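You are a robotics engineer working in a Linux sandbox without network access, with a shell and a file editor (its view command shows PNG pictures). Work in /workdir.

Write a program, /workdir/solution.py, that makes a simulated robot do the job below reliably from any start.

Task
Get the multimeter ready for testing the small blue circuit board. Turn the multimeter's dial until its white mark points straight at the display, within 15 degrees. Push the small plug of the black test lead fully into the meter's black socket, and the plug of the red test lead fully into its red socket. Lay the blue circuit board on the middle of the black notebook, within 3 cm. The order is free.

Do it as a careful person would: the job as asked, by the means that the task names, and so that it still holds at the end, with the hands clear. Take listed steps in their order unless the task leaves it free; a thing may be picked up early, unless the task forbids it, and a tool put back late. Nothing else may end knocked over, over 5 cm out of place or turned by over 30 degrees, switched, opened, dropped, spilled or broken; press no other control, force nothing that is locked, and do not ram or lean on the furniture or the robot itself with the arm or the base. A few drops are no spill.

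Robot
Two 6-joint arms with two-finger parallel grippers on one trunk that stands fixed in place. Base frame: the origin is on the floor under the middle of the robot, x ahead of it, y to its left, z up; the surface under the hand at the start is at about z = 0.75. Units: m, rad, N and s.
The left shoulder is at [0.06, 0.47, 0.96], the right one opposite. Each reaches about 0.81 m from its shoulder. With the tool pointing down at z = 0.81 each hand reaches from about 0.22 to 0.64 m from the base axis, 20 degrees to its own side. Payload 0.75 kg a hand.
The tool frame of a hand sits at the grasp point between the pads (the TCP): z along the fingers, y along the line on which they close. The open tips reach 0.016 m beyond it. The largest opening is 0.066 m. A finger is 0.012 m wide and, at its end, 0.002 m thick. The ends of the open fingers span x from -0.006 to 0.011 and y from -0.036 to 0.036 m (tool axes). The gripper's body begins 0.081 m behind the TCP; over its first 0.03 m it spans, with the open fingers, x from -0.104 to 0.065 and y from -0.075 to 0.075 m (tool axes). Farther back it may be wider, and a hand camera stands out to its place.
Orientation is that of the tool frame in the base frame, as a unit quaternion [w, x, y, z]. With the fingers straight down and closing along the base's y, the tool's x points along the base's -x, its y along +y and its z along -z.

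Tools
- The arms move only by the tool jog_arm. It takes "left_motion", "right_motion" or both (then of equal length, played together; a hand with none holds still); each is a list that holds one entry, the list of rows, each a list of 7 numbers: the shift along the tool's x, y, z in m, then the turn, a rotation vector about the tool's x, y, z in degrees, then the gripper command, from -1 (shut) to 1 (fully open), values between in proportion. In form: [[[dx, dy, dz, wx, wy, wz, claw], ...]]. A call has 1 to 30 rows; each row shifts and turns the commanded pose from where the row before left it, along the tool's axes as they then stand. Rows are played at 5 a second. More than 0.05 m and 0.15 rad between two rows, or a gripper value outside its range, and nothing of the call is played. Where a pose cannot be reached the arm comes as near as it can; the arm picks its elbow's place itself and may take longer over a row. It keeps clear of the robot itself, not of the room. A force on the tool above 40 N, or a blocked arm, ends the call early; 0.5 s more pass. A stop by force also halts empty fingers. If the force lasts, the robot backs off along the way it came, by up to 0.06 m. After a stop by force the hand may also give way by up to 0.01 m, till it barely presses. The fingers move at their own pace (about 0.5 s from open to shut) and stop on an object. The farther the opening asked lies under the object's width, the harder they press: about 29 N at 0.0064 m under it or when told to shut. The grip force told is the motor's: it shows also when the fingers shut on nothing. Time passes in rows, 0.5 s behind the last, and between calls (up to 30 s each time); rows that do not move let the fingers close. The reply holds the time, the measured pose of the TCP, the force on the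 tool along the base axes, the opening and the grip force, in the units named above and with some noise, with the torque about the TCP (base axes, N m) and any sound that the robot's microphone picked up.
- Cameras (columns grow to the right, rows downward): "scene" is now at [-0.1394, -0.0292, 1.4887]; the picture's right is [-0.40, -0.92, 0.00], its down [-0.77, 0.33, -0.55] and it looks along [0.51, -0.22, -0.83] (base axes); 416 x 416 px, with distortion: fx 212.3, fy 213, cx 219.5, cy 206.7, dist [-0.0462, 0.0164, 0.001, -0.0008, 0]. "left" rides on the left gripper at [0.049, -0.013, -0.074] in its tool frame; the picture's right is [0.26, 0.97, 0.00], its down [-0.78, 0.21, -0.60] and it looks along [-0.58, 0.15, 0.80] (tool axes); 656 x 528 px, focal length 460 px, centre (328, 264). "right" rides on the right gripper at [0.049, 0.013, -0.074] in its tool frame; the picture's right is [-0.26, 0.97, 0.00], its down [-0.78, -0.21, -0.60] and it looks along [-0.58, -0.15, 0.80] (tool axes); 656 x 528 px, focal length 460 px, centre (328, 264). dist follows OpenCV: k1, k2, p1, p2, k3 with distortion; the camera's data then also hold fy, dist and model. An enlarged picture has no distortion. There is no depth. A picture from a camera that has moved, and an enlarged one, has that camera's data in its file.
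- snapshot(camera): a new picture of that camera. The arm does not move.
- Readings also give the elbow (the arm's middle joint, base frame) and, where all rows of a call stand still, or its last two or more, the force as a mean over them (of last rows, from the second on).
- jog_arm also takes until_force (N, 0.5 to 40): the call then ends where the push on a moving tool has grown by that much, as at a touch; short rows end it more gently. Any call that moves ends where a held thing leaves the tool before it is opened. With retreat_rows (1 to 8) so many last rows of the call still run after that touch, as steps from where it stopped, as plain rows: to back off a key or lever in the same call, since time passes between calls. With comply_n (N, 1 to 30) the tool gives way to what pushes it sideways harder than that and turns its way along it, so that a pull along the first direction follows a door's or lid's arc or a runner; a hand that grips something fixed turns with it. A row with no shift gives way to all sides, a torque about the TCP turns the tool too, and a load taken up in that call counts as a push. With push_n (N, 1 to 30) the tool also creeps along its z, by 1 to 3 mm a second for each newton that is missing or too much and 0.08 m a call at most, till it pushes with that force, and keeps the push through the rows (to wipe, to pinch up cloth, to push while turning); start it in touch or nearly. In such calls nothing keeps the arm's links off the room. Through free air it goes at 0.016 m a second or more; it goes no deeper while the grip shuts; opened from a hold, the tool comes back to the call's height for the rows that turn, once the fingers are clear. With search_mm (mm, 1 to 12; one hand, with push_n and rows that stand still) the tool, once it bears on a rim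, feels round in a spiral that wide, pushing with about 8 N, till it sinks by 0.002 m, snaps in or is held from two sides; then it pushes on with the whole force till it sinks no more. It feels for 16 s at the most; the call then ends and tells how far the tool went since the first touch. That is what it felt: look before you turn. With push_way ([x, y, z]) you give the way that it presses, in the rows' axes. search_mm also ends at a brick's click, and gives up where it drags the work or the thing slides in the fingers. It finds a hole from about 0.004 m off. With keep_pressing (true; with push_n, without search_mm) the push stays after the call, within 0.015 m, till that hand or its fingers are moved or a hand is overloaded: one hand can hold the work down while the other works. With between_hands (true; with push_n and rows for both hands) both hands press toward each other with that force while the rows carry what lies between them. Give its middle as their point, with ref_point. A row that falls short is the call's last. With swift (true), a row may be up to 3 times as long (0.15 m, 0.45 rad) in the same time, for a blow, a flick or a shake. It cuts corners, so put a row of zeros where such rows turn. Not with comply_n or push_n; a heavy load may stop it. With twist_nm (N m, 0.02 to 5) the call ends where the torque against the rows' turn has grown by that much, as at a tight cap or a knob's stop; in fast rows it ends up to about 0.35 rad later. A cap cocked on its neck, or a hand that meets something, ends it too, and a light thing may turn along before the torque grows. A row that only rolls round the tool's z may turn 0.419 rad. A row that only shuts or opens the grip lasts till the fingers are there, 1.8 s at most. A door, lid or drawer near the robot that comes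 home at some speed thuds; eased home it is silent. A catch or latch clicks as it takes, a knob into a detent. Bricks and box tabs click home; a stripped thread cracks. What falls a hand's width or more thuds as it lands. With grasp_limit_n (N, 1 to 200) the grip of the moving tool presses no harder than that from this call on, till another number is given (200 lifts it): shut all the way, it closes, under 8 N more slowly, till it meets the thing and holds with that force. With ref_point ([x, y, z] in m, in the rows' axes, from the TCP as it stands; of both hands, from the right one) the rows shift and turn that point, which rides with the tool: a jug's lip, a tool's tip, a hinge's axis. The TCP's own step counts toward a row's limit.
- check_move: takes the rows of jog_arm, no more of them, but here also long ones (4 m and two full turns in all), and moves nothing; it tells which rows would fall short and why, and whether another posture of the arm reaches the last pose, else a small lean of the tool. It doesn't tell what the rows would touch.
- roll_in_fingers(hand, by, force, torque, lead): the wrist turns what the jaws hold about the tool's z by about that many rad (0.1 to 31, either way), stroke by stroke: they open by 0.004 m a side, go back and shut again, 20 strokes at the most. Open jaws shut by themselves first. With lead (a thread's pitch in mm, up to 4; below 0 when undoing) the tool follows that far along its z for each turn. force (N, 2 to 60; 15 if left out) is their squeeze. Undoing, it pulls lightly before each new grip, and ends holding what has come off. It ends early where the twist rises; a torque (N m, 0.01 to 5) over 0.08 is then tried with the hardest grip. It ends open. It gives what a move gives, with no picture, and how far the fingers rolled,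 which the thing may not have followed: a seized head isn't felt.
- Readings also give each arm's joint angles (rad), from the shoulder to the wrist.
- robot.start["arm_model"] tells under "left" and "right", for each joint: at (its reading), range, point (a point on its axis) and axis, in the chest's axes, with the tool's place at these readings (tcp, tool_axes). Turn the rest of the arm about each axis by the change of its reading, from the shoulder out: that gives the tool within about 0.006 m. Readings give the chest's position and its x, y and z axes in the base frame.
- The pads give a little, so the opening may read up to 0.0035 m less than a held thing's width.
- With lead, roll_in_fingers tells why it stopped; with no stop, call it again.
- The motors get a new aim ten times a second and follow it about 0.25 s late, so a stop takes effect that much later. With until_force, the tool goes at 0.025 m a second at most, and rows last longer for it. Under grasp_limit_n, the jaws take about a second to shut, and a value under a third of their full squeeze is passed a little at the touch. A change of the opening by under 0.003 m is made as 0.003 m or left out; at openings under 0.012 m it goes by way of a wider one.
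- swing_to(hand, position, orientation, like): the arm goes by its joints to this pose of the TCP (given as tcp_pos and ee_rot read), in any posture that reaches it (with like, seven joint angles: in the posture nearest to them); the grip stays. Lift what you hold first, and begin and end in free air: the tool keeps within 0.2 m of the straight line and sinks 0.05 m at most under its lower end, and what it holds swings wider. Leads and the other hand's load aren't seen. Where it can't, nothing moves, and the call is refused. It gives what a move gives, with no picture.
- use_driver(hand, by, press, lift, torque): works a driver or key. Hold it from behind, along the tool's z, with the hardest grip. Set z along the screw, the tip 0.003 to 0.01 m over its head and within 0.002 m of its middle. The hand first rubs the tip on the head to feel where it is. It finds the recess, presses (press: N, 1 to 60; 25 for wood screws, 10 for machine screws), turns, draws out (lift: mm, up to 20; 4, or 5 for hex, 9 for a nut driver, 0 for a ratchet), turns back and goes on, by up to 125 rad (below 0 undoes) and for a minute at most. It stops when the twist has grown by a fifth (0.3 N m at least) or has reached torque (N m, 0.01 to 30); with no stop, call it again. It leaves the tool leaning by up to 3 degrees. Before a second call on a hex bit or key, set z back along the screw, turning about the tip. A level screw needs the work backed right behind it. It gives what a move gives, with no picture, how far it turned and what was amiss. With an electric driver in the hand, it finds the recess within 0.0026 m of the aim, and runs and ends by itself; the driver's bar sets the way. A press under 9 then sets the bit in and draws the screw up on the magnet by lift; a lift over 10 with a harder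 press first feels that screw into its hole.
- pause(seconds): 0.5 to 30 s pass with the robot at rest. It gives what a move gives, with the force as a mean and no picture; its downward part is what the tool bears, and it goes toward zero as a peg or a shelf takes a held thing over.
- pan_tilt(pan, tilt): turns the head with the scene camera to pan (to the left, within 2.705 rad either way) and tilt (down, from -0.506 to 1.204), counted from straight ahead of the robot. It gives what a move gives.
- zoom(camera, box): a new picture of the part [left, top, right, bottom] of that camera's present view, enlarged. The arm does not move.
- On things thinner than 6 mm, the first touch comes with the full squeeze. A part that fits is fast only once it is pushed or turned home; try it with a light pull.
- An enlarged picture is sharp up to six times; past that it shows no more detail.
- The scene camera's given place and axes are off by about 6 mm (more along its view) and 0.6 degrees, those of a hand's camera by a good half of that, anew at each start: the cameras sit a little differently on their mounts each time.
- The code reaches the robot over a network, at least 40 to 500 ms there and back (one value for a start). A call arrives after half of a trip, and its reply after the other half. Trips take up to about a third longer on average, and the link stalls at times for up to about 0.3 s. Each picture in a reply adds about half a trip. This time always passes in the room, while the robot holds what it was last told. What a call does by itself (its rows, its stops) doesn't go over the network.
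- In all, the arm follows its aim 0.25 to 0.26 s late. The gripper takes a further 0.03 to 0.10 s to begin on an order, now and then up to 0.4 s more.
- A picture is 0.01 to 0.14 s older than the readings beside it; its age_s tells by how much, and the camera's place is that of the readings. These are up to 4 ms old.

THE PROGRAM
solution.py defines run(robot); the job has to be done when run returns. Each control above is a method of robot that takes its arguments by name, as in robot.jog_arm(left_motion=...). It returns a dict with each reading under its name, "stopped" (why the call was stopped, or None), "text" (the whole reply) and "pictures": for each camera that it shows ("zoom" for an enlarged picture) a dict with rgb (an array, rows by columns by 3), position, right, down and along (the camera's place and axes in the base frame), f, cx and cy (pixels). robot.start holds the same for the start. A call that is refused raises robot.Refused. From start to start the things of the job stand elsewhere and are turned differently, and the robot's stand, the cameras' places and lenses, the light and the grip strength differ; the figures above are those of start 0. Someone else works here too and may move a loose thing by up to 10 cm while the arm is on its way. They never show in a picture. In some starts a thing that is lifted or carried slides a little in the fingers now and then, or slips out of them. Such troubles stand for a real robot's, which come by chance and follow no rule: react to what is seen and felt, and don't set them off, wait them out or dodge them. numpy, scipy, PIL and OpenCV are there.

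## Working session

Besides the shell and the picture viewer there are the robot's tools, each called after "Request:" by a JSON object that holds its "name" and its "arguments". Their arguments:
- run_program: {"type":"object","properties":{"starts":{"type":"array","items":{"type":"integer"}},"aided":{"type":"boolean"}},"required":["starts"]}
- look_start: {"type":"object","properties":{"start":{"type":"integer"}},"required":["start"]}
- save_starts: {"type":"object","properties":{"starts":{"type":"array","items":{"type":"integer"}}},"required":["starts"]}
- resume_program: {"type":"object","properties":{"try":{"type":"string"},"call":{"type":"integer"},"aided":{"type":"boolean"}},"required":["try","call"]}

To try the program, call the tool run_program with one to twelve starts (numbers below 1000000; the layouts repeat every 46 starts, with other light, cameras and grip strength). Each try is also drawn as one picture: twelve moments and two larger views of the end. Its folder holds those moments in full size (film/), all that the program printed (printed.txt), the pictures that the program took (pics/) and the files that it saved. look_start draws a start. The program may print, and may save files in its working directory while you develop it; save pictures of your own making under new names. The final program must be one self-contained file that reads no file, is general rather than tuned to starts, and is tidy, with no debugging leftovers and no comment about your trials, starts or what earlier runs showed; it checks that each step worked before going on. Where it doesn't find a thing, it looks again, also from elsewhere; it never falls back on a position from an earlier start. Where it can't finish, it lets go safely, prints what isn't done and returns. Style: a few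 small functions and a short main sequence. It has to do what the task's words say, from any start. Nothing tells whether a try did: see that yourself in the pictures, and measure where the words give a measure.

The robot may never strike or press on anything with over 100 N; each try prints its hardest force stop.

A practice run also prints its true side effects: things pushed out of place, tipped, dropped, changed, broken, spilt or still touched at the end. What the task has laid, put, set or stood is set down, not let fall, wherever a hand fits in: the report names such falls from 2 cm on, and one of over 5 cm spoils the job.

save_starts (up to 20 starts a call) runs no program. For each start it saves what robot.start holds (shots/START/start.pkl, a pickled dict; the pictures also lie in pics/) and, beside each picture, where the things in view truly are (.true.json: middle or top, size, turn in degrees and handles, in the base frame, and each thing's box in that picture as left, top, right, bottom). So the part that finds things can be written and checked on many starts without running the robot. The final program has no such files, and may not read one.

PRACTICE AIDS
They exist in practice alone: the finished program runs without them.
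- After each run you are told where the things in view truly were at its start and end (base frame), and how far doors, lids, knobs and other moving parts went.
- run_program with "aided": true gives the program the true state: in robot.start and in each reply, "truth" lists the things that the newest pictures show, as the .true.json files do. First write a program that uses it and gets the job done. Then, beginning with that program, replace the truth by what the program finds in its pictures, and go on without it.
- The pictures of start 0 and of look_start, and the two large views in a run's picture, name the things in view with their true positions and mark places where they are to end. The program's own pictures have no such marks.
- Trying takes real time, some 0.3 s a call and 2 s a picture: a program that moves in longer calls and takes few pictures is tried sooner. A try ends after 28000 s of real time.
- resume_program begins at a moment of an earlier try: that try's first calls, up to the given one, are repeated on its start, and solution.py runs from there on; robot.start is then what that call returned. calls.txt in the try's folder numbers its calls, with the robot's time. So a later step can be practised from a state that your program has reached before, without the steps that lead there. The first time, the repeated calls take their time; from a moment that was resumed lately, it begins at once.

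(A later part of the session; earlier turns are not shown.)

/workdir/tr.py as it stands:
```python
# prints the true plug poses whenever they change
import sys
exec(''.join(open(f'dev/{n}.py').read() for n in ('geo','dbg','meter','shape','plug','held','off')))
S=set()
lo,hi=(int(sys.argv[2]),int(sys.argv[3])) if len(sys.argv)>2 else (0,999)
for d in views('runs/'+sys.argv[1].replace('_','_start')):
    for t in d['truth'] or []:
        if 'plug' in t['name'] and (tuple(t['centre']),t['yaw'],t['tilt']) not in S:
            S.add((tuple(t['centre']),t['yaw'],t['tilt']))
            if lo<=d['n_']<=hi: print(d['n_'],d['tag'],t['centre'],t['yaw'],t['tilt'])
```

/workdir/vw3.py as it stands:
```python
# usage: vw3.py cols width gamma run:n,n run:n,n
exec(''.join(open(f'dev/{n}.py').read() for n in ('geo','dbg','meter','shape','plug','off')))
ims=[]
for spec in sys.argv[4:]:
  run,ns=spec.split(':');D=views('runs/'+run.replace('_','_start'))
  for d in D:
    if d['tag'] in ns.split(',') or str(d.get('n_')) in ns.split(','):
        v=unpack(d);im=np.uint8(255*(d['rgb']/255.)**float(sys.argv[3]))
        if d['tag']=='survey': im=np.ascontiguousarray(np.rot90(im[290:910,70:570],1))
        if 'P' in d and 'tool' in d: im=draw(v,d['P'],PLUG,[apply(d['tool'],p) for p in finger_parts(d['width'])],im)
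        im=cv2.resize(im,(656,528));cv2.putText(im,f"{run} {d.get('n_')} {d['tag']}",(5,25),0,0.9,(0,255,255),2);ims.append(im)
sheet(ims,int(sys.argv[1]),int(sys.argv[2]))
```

Request:
{"name": "run_program", "arguments": {"starts": [46,54,56,48,68,71], "aided": true}}

```text
start 46: the program ran to its end; ended at 597 s after 285 calls; force stops 0; side effects: none; picture: runs/043_start46/film.png
truly, at the start (base frame, m): range dial middle [0.349, -0.048, 0.78], turned to 45.0 degrees (shut 0.0, open 270.0); test lead plug middle [0.332, -0.259, 0.757], turned 128.0 degrees; multimeter middle [0.353, -0.048, 0.763], turned -95.0 degrees; salvaged circuit board middle [0.3, -0.166, 0.754], turned -109.0 degrees; notebook middle [0.59, -0.138, 0.756], turned -90.0 degrees; test lead middle [0.27, -0.082, 0.753]; test lead middle [0.244, 0.162, 0.743]; test probe middle [0.348, 0.19, 0.755], turned -90.0 degrees; test probe middle [0.292, -0.26, 0.755], turned -90.0 degrees; spare circuit board middle [0.37, -0.24, 0.754], turned -90.0 degrees; case screw middle [0.502, 0.058, 0.756], turned 50.0 degrees; ruler middle [0.426, -0.36, 0.751], turned -90.0 degrees; small battery middle [0.479, 0.138, 0.759], turned -78.0 degrees; case screw middle [0.516, 0.047, 0.756], turned -50.0 degrees; steel parts dish middle [0.3, -0.48, 0.771], turned -90.0 degrees; screw tray middle [0.525, 0.05, 0.756], turned -94.0 degrees
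truly, at the end (base frame, m): range dial middle [0.351, -0.046, 0.78], turned to 134.9 degrees (shut 0.0, open 270.0); test lead plug middle [0.297, -0.057, 0.784], turned 10.0 degrees; multimeter middle [0.355, -0.047, 0.763], turned -95.0 degrees; test lead plug middle [0.321, -0.055, 0.784], turned -152.0 degrees; salvaged circuit board middle [0.587, -0.142, 0.767], turned -149.0 degrees; notebook middle [0.59, -0.138, 0.756], turned -90.0 degrees; test probe middle [0.292, -0.26, 0.755], turned -90.0 degrees; test probe middle [0.348, 0.19, 0.755], turned -90.0 degrees; spare circuit board middle [0.37, -0.24, 0.754], turned -90.0 degrees; computer power button middle [0.455, 0.497, 1.121], slid to -0.0 (shut 0.0, open 0.002); steel parts dish middle [0.3, -0.48, 0.771], turned -90.0 degrees; test lead middle [0.28, 0.146, 0.757]; ruler middle [0.426, -0.36, 0.751], turned -90.0 degrees; small battery middle [0.461, 0.196, 0.759], turned -87.0 degrees; glass fuse middle [0.492, -0.302, 0.757], turned -98.0 degrees; test lead middle [0.258, -0.06, 0.756]
truly, parts that move: range dial turns from 0 (shut) to 270 (open) degrees: 45 at the start, 44.1 to 135 on the way, 134.9 at the end; computer power button slides from 0 (shut) to 2 (open) mm: -0 at the start, -0 to -0 on the way, -0 at the end
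Trouble: dropped.
Trouble: dropped.
All done.
PLAN red 0.91 right flip 0 tilt 12 swing 60
PLAN red 0.87 right flip 0 tilt 12 swing 30
PUSH right 0.132 26 True
PLAN black 0.83 right flip 180 tilt 12 swing 15
PLAN black 1.06 right flip 180 tilt 12 swing 15
PUSH right 0.135 22 True

start 54: the program ran to its end; ended at 3890 s after 1009 calls; force stops 0; side effects: none; picture: runs/043_start54/film.png
truly, at the start (base frame, m): range dial middle [0.352, 0.066, 0.78], turned to 45.0 degrees (shut 0.0, open 270.0); test lead plug middle [0.384, -0.009, 0.757], turned 13.0 degrees; multimeter middle [0.348, 0.067, 0.763], turned 82.0 degrees; salvaged circuit board middle [0.291, -0.024, 0.754], turned -119.0 degrees; notebook middle [0.574, 0.005, 0.756], turned 92.0 degrees; test probe middle [0.398, 0.29, 0.755], turned -90.0 degrees; test lead middle [0.291, 0.249, 0.741]; test probe middle [0.342, -0.16, 0.755], turned -89.0 degrees; small battery middle [0.511, 0.296, 0.759], turned -87.0 degrees; spare circuit board middle [0.42, -0.14, 0.754], turned -90.0 degrees; small battery middle [0.529, 0.238, 0.759], turned -78.0 degrees; test lead middle [0.26, 0.084, 0.752]; small battery middle [0.545, 0.295, 0.759], turned -91.0 degrees; case screw middle [0.552, 0.157, 0.756], turned 50.0 degrees; battery tray middle [0.56, 0.27, 0.758], turned -88.0 degrees; small battery middle [0.574, 0.239, 0.759], turned -98.0 degrees
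truly, at the end (base frame, m): range dial middle [0.353, 0.069, 0.78], turned to 135.0 degrees (shut 0.0, open 270.0); test lead plug middle [0.372, 0.032, 0.779], turned 96.0 degrees; multimeter middle [0.349, 0.07, 0.763], turned 81.0 degrees; test lead plug middle [0.383, 0.079, 0.784], turned -11.0 degrees; salvaged circuit board middle [0.57, 0.003, 0.767], turned -46.0 degrees; notebook middle [0.574, 0.005, 0.756], turned 92.0 degrees; steel parts dish middle [0.35, -0.38, 0.771], turned -91.0 degrees; test lead middle [0.322, 0.225, 0.756]; test probe middle [0.398, 0.29, 0.755], turned -90.0 degrees; test probe middle [0.338, -0.144, 0.755], turned -78.0 degrees; ruler middle [0.476, -0.26, 0.751], turned -90.0 degrees; test lead middle [0.304, 0.066, 0.765]; spare circuit board middle [0.42, -0.14, 0.754], turned -90.0 degrees; small battery middle [0.511, 0.296, 0.759], turned -87.0 degrees; power resistor middle [0.536, -0.308, 0.758], turned -84.0 degrees; small battery middle [0.529, 0.238, 0.759], turned -78.0 degrees
truly, parts that move: range dial turns from 0 (shut) to 270 (open) degrees: 45 at the start, 45 to 135 on the way, 135 at the end
Trouble: dropped.
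Trouble: the black plug was not found.
Trouble: the black plug was not found.
Trouble: the black plug is not where it was seen.
Trouble: the black plug was not found.
Trouble: the black plug was not found.
Trouble: the red plug was not found.
Trouble: dropped.
Trouble: the black plug was not found.
Trouble: the black plug was not found.
Trouble: the black plug was not found.
Trouble: the black plug is not where it was seen.
Trouble: the black plug was not found.
Trouble: the black plug was not found.
Not done: the black plug.
PLAN black 1.18 left flip 0 tilt 12 swing -60
PLAN black 0.82 left flip 0 tilt 12 swing -90
PLAN red 0.32 left flip 0 tilt 2 swing 0
PLAN red 0.43 left flip 180 tilt 12 swing 0
PUSH left 0.099 14 True
PLAN black 2.59 right flip 180 tilt 32 swing -90

start 56: the program ran to its end; ended at 1169 s after 465 calls; force stops 14, the hardest at 40 N; side effects: none; picture: runs/043_start56/film.png
truly, at the start (base frame, m): range dial middle [0.432, -0.008, 0.78], turned to 45.0 degrees (shut 0.0, open 270.0); multimeter middle [0.428, -0.008, 0.763], turned 91.0 degrees; salvaged circuit board middle [0.356, -0.157, 0.754], turned -37.0 degrees; notebook middle [0.647, -0.083, 0.756], turned -91.0 degrees; test lead middle [0.315, 0.203, 0.754]; test probe middle [0.398, 0.19, 0.755], turned -90.0 degrees; test lead middle [0.248, 0.033, 0.73]; small battery middle [0.529, 0.138, 0.759], turned -78.0 degrees; small battery middle [0.511, 0.196, 0.759], turned -87.0 degrees; test probe middle [0.342, -0.26, 0.755], turned -89.0 degrees; case screw middle [0.552, 0.058, 0.756], turned 50.0 degrees; small battery middle [0.545, 0.195, 0.759], turned -91.0 degrees; spare circuit board middle [0.42, -0.24, 0.754], turned -90.0 degrees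; battery tray middle [0.56, 0.17, 0.758], turned -88.0 degrees; case screw middle [0.566, 0.047, 0.756], turned -50.0 degrees; small battery middle [0.574, 0.139, 0.759], turned -98.0 degrees
truly, at the end (base frame, m): range dial middle [0.428, -0.021, 0.78], turned to 135.0 degrees (shut 0.0, open 270.0); test lead plug middle [0.314, 0.001, 0.759], turned -120.0 degrees; multimeter middle [0.424, -0.02, 0.763], turned 81.0 degrees; test lead plug middle [0.46, -0.017, 0.784], turned 50.0 degrees; salvaged circuit board middle [0.643, -0.08, 0.767], turned -57.0 degrees; notebook middle [0.647, -0.083, 0.756], turned -91.0 degrees; test probe middle [0.342, -0.26, 0.755], turned -88.0 degrees; steel parts dish middle [0.35, -0.48, 0.771], turned -90.0 degrees; test probe middle [0.398, 0.19, 0.755], turned -90.0 degrees; spare circuit board middle [0.42, -0.24, 0.754], turned -90.0 degrees; test lead middle [0.372, 0.149, 0.755]; ruler middle [0.476, -0.36, 0.751], turned -90.0 degrees; small battery middle [0.511, 0.196, 0.759], turned -87.0 degrees; glass fuse middle [0.542, -0.302, 0.757], turned -98.0 degrees; power resistor middle [0.536, -0.408, 0.758], turned -84.0 degrees; test lead middle [0.264, 0.024, 0.742]
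truly, parts that move: range dial turns from 0 (shut) to 270 (open) degrees: 45 at the start, 44.8 to 135 on the way, 135 at the end
 the left arm was stopped: stopped in row 3 (left hand): the force on the tool passed its limit at 40 N (the readings are from after the stop); the commanded pose is now the measured one.
Trouble: the left arm was stopped: stopped in row 3 (left hand): the force on the tool passed its limit at 40 N (the readings are from after the stop); the commanded pose is now the measured one.
Trouble: the left arm was stopped: stopped in row 3 (left hand): the force on the tool passed its limit at 40 N (the readings are from after the stop); the commanded pose is now the measured one.
Trouble: the left arm was stopped: stopped in row 6 (left hand): the force on the tool passed its limit at 40 N (the readings are from after the stop); the commanded pose is now the measured one.
Trouble: the red plug is out of reach.
Trouble: the left arm was stopped: stopped in row 4 (left hand): the force on the tool passed its limit at 40 N (the readings are from after the stop); the commanded pose is now the measured one.
Trouble: the left arm was stopped: stopped in row 3 (left hand): the force on the tool passed its limit at 40 N (the readings are from after the stop); the commanded pose is now the measured one.
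Trouble: the left arm was stopped: stopped in row 3 (left hand): the force on the tool passed its limit at 40 N (the readings are from after the stop); the commanded pose is now the measured one.
Trouble: the left arm was stopped: stopped in row 3 (left hand): the force on the tool passed its limit at 40 N (the readings are from after the stop); the commanded pose is now the measured one.
Trouble: the left arm was stopped: stopped in row 3 (left hand): the force on the tool passed its limit at 40 N (the readings are from after the stop); the commanded pose is now the measured one.
Trouble: the red plug is out of reach.
Trouble: the red plug is out of reach.
Not done: the black plug.
PLAN black 1.79 right flip 0 tilt 32 swing 60
PLAN black 2.07 right flip 0 tilt 32 swing 60
PLAN black 3.35 left flip 180 tilt 32 swing 90
PLAN black 2.14 left flip 180 tilt 2 swing None
STOP left [  7.5 -10.1  -0.4] -0.003 stopped in row 5 (left 
PLAN red 2.7 left flip 0 tilt 32 swing 90
STOP left [-22.1  20.6  -0.1] 0.006 stopped in row 4 (left h
STOP left [-23.1  22.9  -0.7] 0.002 stopped in row 3 (left h
STOP left [-25.6  24.6  -3.9] 0.003 stopped in row 3 (left h
STOP left [-1.6  1.3  4. ] 0.005 stopped in row 3 (left hand
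STOP left [-24.4  24.   -4. ] 0.004 stopped in row 6 (left h
PLAN

start 48: the program ran to its end; ended at 798 s after 351 calls; force stops 0; side effects: none; picture: runs/043_start48/film.png
truly, at the start (base frame, m): range dial middle [0.366, -0.05, 0.78], turned to 45.0 degrees (shut 0.0, open 270.0); multimeter middle [0.37, -0.05, 0.763], turned -90.0 degrees; salvaged circuit board middle [0.346, -0.128, 0.754], turned 168.0 degrees; notebook middle [0.603, -0.176, 0.756], turned -180.0 degrees; ruler middle [0.426, -0.41, 0.751], turned -90.0 degrees; spare circuit board middle [0.37, -0.29, 0.754], turned -90.0 degrees; glass fuse middle [0.492, -0.353, 0.757], turned -98.0 degrees; power resistor middle [0.486, -0.458, 0.758], turned -84.0 degrees; test probe middle [0.288, -0.31, 0.755], turned -90.0 degrees; blown fuse middle [0.532, -0.354, 0.757], turned -88.0 degrees; parts tray middle [0.535, -0.42, 0.758], turned -92.0 degrees; power resistor middle [0.53, -0.46, 0.758], turned -89.0 degrees; glass fuse middle [0.572, -0.355, 0.757], turned -78.0 degrees; steel parts dish middle [0.3, -0.53, 0.771], turned -90.0 degrees; power resistor middle [0.573, -0.461, 0.758], turned -94.0 degrees; test lead middle [0.297, 0.144, 0.752]
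truly, at the end (base frame, m): range dial middle [0.363, -0.051, 0.78], turned to 135.0 degrees (shut 0.0, open 270.0); test lead plug middle [0.315, -0.07, 0.784], turned 90.0 degrees; multimeter middle [0.367, -0.051, 0.763], turned -91.0 degrees; test lead plug middle [0.334, -0.062, 0.784], turned -149.0 degrees; salvaged circuit board middle [0.587, -0.178, 0.767], turned 118.0 degrees; notebook middle [0.603, -0.176, 0.756], turned -180.0 degrees; test probe middle [0.288, -0.31, 0.755], turned -90.0 degrees; spare circuit board middle [0.37, -0.29, 0.754], turned -90.0 degrees; steel parts dish middle [0.3, -0.53, 0.771], turned -90.0 degrees; test lead middle [0.308, 0.137, 0.756]; ruler middle [0.426, -0.41, 0.751], turned -90.0 degrees; test probe middle [0.352, 0.14, 0.755], turned -90.0 degrees; glass fuse middle [0.492, -0.353, 0.757], turned -98.0 degrees; plastic jug middle [0.384, 0.587, 0.818], turned -10.0 degrees; power resistor middle [0.486, -0.458, 0.758], turned -84.0 degrees; computer tower middle [0.601, 0.367, 0.935], turned -90.0 degrees
truly, parts that move: range dial turns from 0 (shut) to 270 (open) degrees: 45 at the start, 44.1 to 135 on the way, 135 at the end
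Trouble: the blue board is not where it was seen.
Trouble: the blue board is not where it was seen.
Trouble: dropped.
Trouble: dropped.
Trouble: the black plug is out of reach.
Trouble: the black plug is out of reach.
Trouble: the black plug is out of reach.
All done.
PLAN red 1.21 right flip 180 tilt 12 swing 45
PLAN red 0.2 right flip 0 tilt 12 swing 30
PUSH right 0.136 22 True
PLAN black 0.76 right flip 180 tilt 12 swing 15
PLAN black 2.47 left flip 0 tilt 12 swing 90
PUSH left 0.037 22 True

start 68: the program ran to its end; ended at 3124 s after 810 calls; force stops 0; side effects: none; picture: runs/043_start68/film.png
truly, at the start (base frame, m): range dial middle [0.351, 0.105, 0.78], turned to 45.0 degrees (shut 0.0, open 270.0); multimeter middle [0.355, 0.104, 0.763], turned -99.0 degrees; test lead plug middle [0.355, -0.009, 0.757], turned -165.0 degrees; salvaged circuit board middle [0.351, -0.103, 0.754], turned 71.0 degrees; notebook middle [0.626, -0.069, 0.756], turned 89.0 degrees; test lead middle [0.435, 0.177, 0.753]; test probe middle [0.452, 0.24, 0.755], turned -90.0 degrees; test probe middle [0.391, -0.21, 0.756], turned -90.0 degrees; spare circuit board middle [0.47, -0.19, 0.754], turned -90.0 degrees; small battery middle [0.579, 0.188, 0.759], turned -78.0 degrees; small battery middle [0.561, 0.246, 0.759], turned -87.0 degrees; case screw middle [0.602, 0.107, 0.756], turned 50.0 degrees; case screw middle [0.616, 0.097, 0.756], turned -50.0 degrees; small battery middle [0.595, 0.245, 0.759], turned -91.0 degrees; screw tray middle [0.625, 0.1, 0.756], turned -94.0 degrees; battery tray middle [0.61, 0.22, 0.758], turned -88.0 degrees
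truly, at the end (base frame, m): range dial middle [0.349, 0.105, 0.78], turned to 135.1 degrees (shut 0.0, open 270.0); test lead plug middle [0.323, 0.068, 0.775], turned 54.0 degrees; multimeter middle [0.353, 0.104, 0.763], turned -99.0 degrees; test lead plug middle [0.345, 0.094, 0.786], turned 156.0 degrees; salvaged circuit board middle [0.619, -0.069, 0.767], turned 39.0 degrees; notebook middle [0.626, -0.069, 0.756], turned 89.0 degrees; steel parts dish middle [0.4, -0.43, 0.771], turned -90.0 degrees; test probe middle [0.39, -0.21, 0.756], turned -90.0 degrees; test probe middle [0.452, 0.24, 0.755], turned -90.0 degrees; test lead middle [0.43, 0.187, 0.757]; spare circuit board middle [0.47, -0.19, 0.754], turned -90.0 degrees; ruler middle [0.526, -0.31, 0.751], turned -90.0 degrees; small battery middle [0.561, 0.246, 0.759], turned -87.0 degrees; glass fuse middle [0.592, -0.253, 0.757], turned -98.0 degrees; small battery middle [0.595, 0.245, 0.759], turned -91.0 degrees; small battery middle [0.579, 0.188, 0.759], turned -78.0 degrees
truly, parts that move: range dial turns from 0 (shut) to 270 (open) degrees: 45 at the start, 44.2 to 135.4 on the way, 135.1 at the end
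Trouble: dropped.
Trouble: the red plug is out of reach.
Trouble: the red plug is out of reach.
Trouble: the red plug is out of reach.
Trouble: the red plug is out of reach.
Trouble: the red plug is out of reach.
Trouble: dropped.
Trouble: the black plug was not found.
Trouble: the black plug was not found.
Trouble: the black plug was not found.
Trouble: there is no room for a plug.
Trouble: a place is out of the left arm's reach.
Trouble: the red plug is out of reach.
Trouble: the red plug is out of reach.
Trouble: the red plug is out of reach.
Trouble: the red plug is out of reach.
Trouble: the red plug is out of reach.
Trouble: the red plug is out of reach.
Trouble: the black plug is not where it was seen.
Trouble: the black plug was not found.
Trouble: the black plug was not found.
Trouble: the black plug was not found.
Trouble: the black plug is not where it was seen.
Trouble: the plug is not in the fingers.
Not done: the red plug, the black plug.
PLAN red 0.29 left flip 0 tilt 12 swing -15
PLAN black 1.48 right flip 0 tilt -22 swing 90
PLAN black 0.65 left flip 180 tilt 12 swing -15
PLAN black 0.93 left flip 180 tilt 22 swing 0
PLAN black 0.94 left flip 180 tilt 22 swing 0
PLAN black 0.87 left flip 180 tilt 12 swing -15
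PLAN black 0.31 left flip 0 tilt 12 swing 0

start 71: the program ran to its end; ended at 564 s after 303 calls; force stops 0; side effects: none; picture: runs/043_start71/film.png
truly, at the start (base frame, m): range dial middle [0.372, 0.053, 0.78], turned to 45.0 degrees (shut 0.0, open 270.0); multimeter middle [0.376, 0.053, 0.763], turned -93.0 degrees; salvaged circuit board middle [0.415, -0.043, 0.754], turned -22.0 degrees; notebook middle [0.574, 0.001, 0.756], turned 96.0 degrees; test lead middle [0.34, 0.254, 0.752]; test probe middle [0.341, -0.16, 0.756], turned -90.0 degrees; test probe middle [0.402, 0.29, 0.755], turned -89.0 degrees; spare circuit board middle [0.42, -0.14, 0.754], turned -90.0 degrees; small battery middle [0.529, 0.238, 0.759], turned -78.0 degrees; small battery middle [0.511, 0.296, 0.759], turned -87.0 degrees; case screw middle [0.552, 0.157, 0.756], turned 50.0 degrees; case screw middle [0.566, 0.147, 0.756], turned -50.0 degrees; small battery middle [0.545, 0.295, 0.759], turned -91.0 degrees; small battery middle [0.574, 0.239, 0.759], turned -98.0 degrees; battery tray middle [0.56, 0.27, 0.758], turned -88.0 degrees; case screw middle [0.579, 0.156, 0.756], turned 5.0 degrees
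truly, at the end (base frame, m): range dial middle [0.366, 0.054, 0.78], turned to 135.0 degrees (shut 0.0, open 270.0); test lead plug middle [0.312, 0.039, 0.784], turned 27.0 degrees; multimeter middle [0.37, 0.053, 0.763], turned -93.0 degrees; test lead plug middle [0.337, 0.041, 0.784], turned 176.0 degrees; salvaged circuit board middle [0.566, 0.007, 0.767], turned -41.0 degrees; notebook middle [0.574, 0.001, 0.756], turned 96.0 degrees; steel parts dish middle [0.35, -0.38, 0.771], turned -90.0 degrees; test lead middle [0.35, 0.241, 0.757]; test probe middle [0.402, 0.29, 0.755], turned -89.0 degrees; test probe middle [0.342, -0.16, 0.755], turned -89.0 degrees; ruler middle [0.476, -0.26, 0.751], turned -90.0 degrees; spare circuit board middle [0.42, -0.14, 0.754], turned -90.0 degrees; small battery middle [0.511, 0.296, 0.759], turned -87.0 degrees; small battery middle [0.529, 0.238, 0.759], turned -78.0 degrees; power resistor middle [0.536, -0.308, 0.758], turned -84.0 degrees; small battery middle [0.545, 0.295, 0.759], turned -91.0 degrees
truly, parts that move: range dial turns from 0 (shut) to 270 (open) degrees: 45 at the start, 44.3 to 135 on the way, 135 at the end
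Trouble: dropped.
Trouble: dropped.
All done.
PLAN black 0.14 left flip 0 tilt 12 swing 30
PLAN black 0.07 left flip 0 tilt 12 swing 30
PUSH left 0.081 30 False
PUSH left 0.083 22 True
PLAN red 0.96 left flip 180 tilt 12 swing 15
PLAN red 0.62 left flip 0 tilt 2 swing 0
PUSH left 0.078 14 True
```

```bash
cd /workdir; for s in 54 56 68 48; do echo == $s; python3 tr.py 043_$s | grep -v " held " | cut -c1-70 | head -14; done; grep -E "^(PLAN|PUSH|STOP|TROUBLE|DROPPED|keep [0-9]+ survey)" runs/043_start56/log.txt | cut -c1-120
```

```text
== 54
2 sight [0.384, -0.009, 0.757] 13.0 9
3 sight [0.246, 0.084, 0.758] -26.0 0
8 sight [0.384, -0.009, 0.757] 11.0 11
12 laid [0.384, -0.009, 0.757] 11.0 13
19 plug [0.246, 0.084, 0.757] -26.0 0
31 plug [0.369, 0.032, 0.779] 111.0 56
139 plug [0.37, 0.031, 0.779] 99.0 60
139 plug [0.386, 0.058, 0.785] -12.0 18
151 sight [0.383, 0.078, 0.793] -9.0 4
154 touch [0.371, 0.031, 0.779] 97.0 61
154 touch [0.383, 0.078, 0.785] -10.0 1
155 touchm [0.372, 0.031, 0.779] 97.0 61
== 56
2 sight [0.323, 0.019, 0.757] -52.0 0
3 sight [0.291, 0.132, 0.757] 49.0 0
14 laid [0.324, 0.019, 0.757] -52.0 0
32 plug [0.314, 0.033, 0.757] -29.0 7
37 plug [0.461, 0.03, 0.775] -53.0 90
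46 plug [0.477, 0.029, 0.757] -2.0 175
55 plug [0.299, 0.112, 0.757] 32.0 0
60 plug [0.477, 0.036, 0.757] 6.0 175
60 plug [0.479, -0.043, 0.783] 77.0 9
68 plug [0.478, 0.038, 0.757] 12.0 175
68 plug [0.479, -0.045, 0.783] 74.0 3
72 stood [0.315, 0.001, 0.757] -120.0 180
73 stood [0.314, 0.001, 0.759] -120.0 174
90 sight [0.455, -0.036, 0.802] 48.0 1
== 68
2 sight [0.299, -0.163, 0.757] -122.0 1
2 sight [0.355, -0.009, 0.757] -165.0 0
27 plug [0.345, 0.095, 0.786] 156.0 1
47 plug [0.32, 0.07, 0.776] 70.0 82
112 plug [0.323, 0.068, 0.775] 54.0 91
== 48
2 sight [0.367, -0.221, 0.757] -66.0 0
3 sight [0.228, 0.06, 0.757] 132.0 0
20 laid [0.366, -0.22, 0.757] -65.0 2
35 plug [0.366, -0.219, 0.757] -65.0 3
35 plug [0.32, -0.06, 0.785] -141.0 14
46 sight [0.336, -0.061, 0.795] -149.0 5
49 touch [0.336, -0.061, 0.785] -149.0 1
60 plug [0.32, -0.047, 0.787] 66.0 21
85 touch [0.315, -0.07, 0.785] 90.0 4
85 touch [0.334, -0.062, 0.784] -149.0 0
86 touchm [0.315, -0.07, 0.785] 90.0 3
88 sight [0.313, -0.07, 0.785] 90.0 0
88 sight [0.332, -0.062, 0.784] -149.0 0
89 sight [0.315, -0.07, 0.784] 90.0 0
keep 1 survey
keep 11 survey
PLAN leads 144 0.018 True
PLAN board right 0.054 0.146 [ 371.4 -152.9  767.5] yaw -128.0 z [ 0.159  0.204 -0.966] [ 429.1 -141.1  767.5] yaw -128.
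keep 15 survey
PLAN leads 0 1.0 False
PLAN board right 0.054 0.025 [ 423.8 -148.7  767.5] yaw -128.0 z [ 0.159  0.204 -0.966] [644.1 -96.6 780.3] yaw -147.4 z
keep 19 survey
keep 20 survey
keep 26 survey
PLAN black 1.79 right flip 0 tilt 32 swing 60
TROUBLE the plug is not in the fingers
keep 31 survey
PLAN black 2.07 right flip 0 tilt 32 swing 60
DROPPED black [ 32. -24.  26.]
TROUBLE dropped
keep 36 survey
keep 39 survey
PLAN black 3.35 left flip 180 tilt 32 swing 90
TROUBLE the plug is not in the fingers
keep 45 survey
TROUBLE the black plug is out of reach
keep 48 survey
TROUBLE the black plug is out of reach
keep 50 survey
PLAN black 2.14 left flip 180 tilt 2 swing None
TROUBLE the plug is not in the fingers
STOP left [  7.5 -10.1  -0.4] -0.003 stopped in row 5 (left hand): the force on the tool passed its limit at 40 N (the r
keep 54 survey
PLAN red 2.7 left flip 0 tilt 32 swing 90
DROPPED red [-15. -33.  45.]
TROUBLE dropped
STOP left [-22.1  20.6  -0.1] 0.006 stopped in row 4 (left hand): the force on the tool passed its limit at 40 N (the re
STOP left [-23.1  22.9  -0.7] 0.002 stopped in row 3 (left hand): the force on the tool passed its limit at 40 N (the re
TROUBLE the left arm was stopped: stopped in row 3 (left hand): the force on the tool passed its limit at 40 N (the read
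STOP left [-25.6  24.6  -3.9] 0.003 stopped in row 3 (left hand): the force on the tool passed its limit at 40 N (the re
TROUBLE the left arm was stopped: stopped in row 3 (left hand): the force on the tool passed its limit at 40 N (the read
STOP left [-1.6  1.3  4. ] 0.005 stopped in row 3 (left hand): the force on the tool passed its limit at 40 N (the readi
TROUBLE the left arm was stopped: stopped in row 3 (left hand): the force on the tool passed its limit at 40 N (the read
STOP left [-24.4  24.   -4. ] 0.004 stopped in row 6 (left hand): the force on the tool passed its limit at 40 N (the re
TROUBLE the left arm was stopped: stopped in row 6 (left hand): the force on the tool passed its limit at 40 N (the read
keep 59 survey
TROUBLE the red plug is out of reach
keep 61 survey
keep 62 survey
PLAN black 1.87 left flip 0 tilt 2 swing None
STOP left [-3.8  4.4  0. ] -0.004 stopped in row 4 (left hand): the force on the tool passed its limit at 40 N (the read
STOP left [-3.4  2.7  1.2] -0.004 stopped in row 4 (left hand): the force on the tool passed its limit at 40 N (the read
STOP left [-0.6 -0.2  2.4] -0.004 stopped in row 4 (left hand): the force on the tool passed its limit at 40 N (the read
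TROUBLE the left arm was stopped: stopped in row 4 (left hand): the force on the tool passed its limit at 40 N (the read
STOP left [ 14.1 -16.9  -0.5] -0.003 stopped in row 5 (left hand): the force on the tool passed its limit at 40 N (the r
STOP left [-23.8  27.1   0.6] -0.003 stopped in row 3 (left hand): the force on the tool passed its limit at 40 N (the r
TROUBLE the left arm was stopped: stopped in row 3 (left hand): the force on the tool passed its limit at 40 N (the read
STOP left [-23.4  27.5  -0.6] 0.0 stopped in row 3 (left hand): the force on the tool passed its limit at 40 N (the read
TROUBLE the left arm was stopped: stopped in row 3 (left hand): the force on the tool passed its limit at 40 N (the read
STOP left [-23.5  26.4  -1.3] 0.002 stopped in row 3 (left hand): the force on the tool passed its limit at 40 N (the re
TROUBLE the left arm was stopped: stopped in row 3 (left hand): the force on the tool passed its limit at 40 N (the read
STOP left [-22.9  26.4  -0.9] 0.003 stopped in row 3 (left hand): the force on the tool passed its limit at 40 N (the re
TROUBLE the left arm was stopped: stopped in row 3 (left hand): the force on the tool passed its limit at 40 N (the read
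keep 67 survey
PLAN black 0.48 left flip 180 tilt 12 swing None
STOPOVER [310.   0. 750.] yaw 60.0 z [0. 0. 1.]
TROUBLE the red plug is out of reach
keep 76 survey
TROUBLE the red plug is out of reach
keep 78 survey
keep 83 survey
PLAN red 1.13 right flip 180 tilt 32 swing 60
PUSH right 0.08 30 True
keep 101 survey
```

```bash
cd /workdir; grep -n -B6 "TROUBLE the blue" runs/043_start48/log.txt | cut -c1-170; python3 vw3.py 4 480 0.7 043_48:10,11,13,14 043_54:31,33,35,139 043_68:27,47,48,112
```

```text
46-keep 10 board
47-PLAN leads 204 0.016 True
48-PLAN board right 0.044 0.139 [ 357.  -123.3  767.5] yaw 170.0 z [ 0.255 -0.045 -0.966] [ 408.6 -139.8  767.5] yaw 170.0 z [ 0.255 -0.045 -0.966]
49-  travel right 0.81 [ 357.  -123.3  797.5] yaw 170.0 z [ 0.255 -0.045 -0.966]
50-see board 0.42 [ 346.9 -123.   750. ] yaw 170.0 z [0. 0. 1.]
51-keep 11 board
52:TROUBLE the blue board is not where it was seen
--
61-keep 14 board
62-PLAN leads 316 0.015 True
63-PLAN board right 0.044 0.139 [ 357.7 -122.6  767.5] yaw 170.0 z [ 0.255 -0.045 -0.966] [ 408.6 -139.8  767.5] yaw 170.0 z [ 0.255 -0.045 -0.966]
64-  travel right 0.81 [ 357.7 -122.6  797.5] yaw 170.0 z [ 0.255 -0.045 -0.966]
65-see board 0.42 [ 347.6 -123.   750. ] yaw 170.0 z [0. 0. 1.]
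66-keep 15 board
67:TROUBLE the blue board is not where it was seen
```

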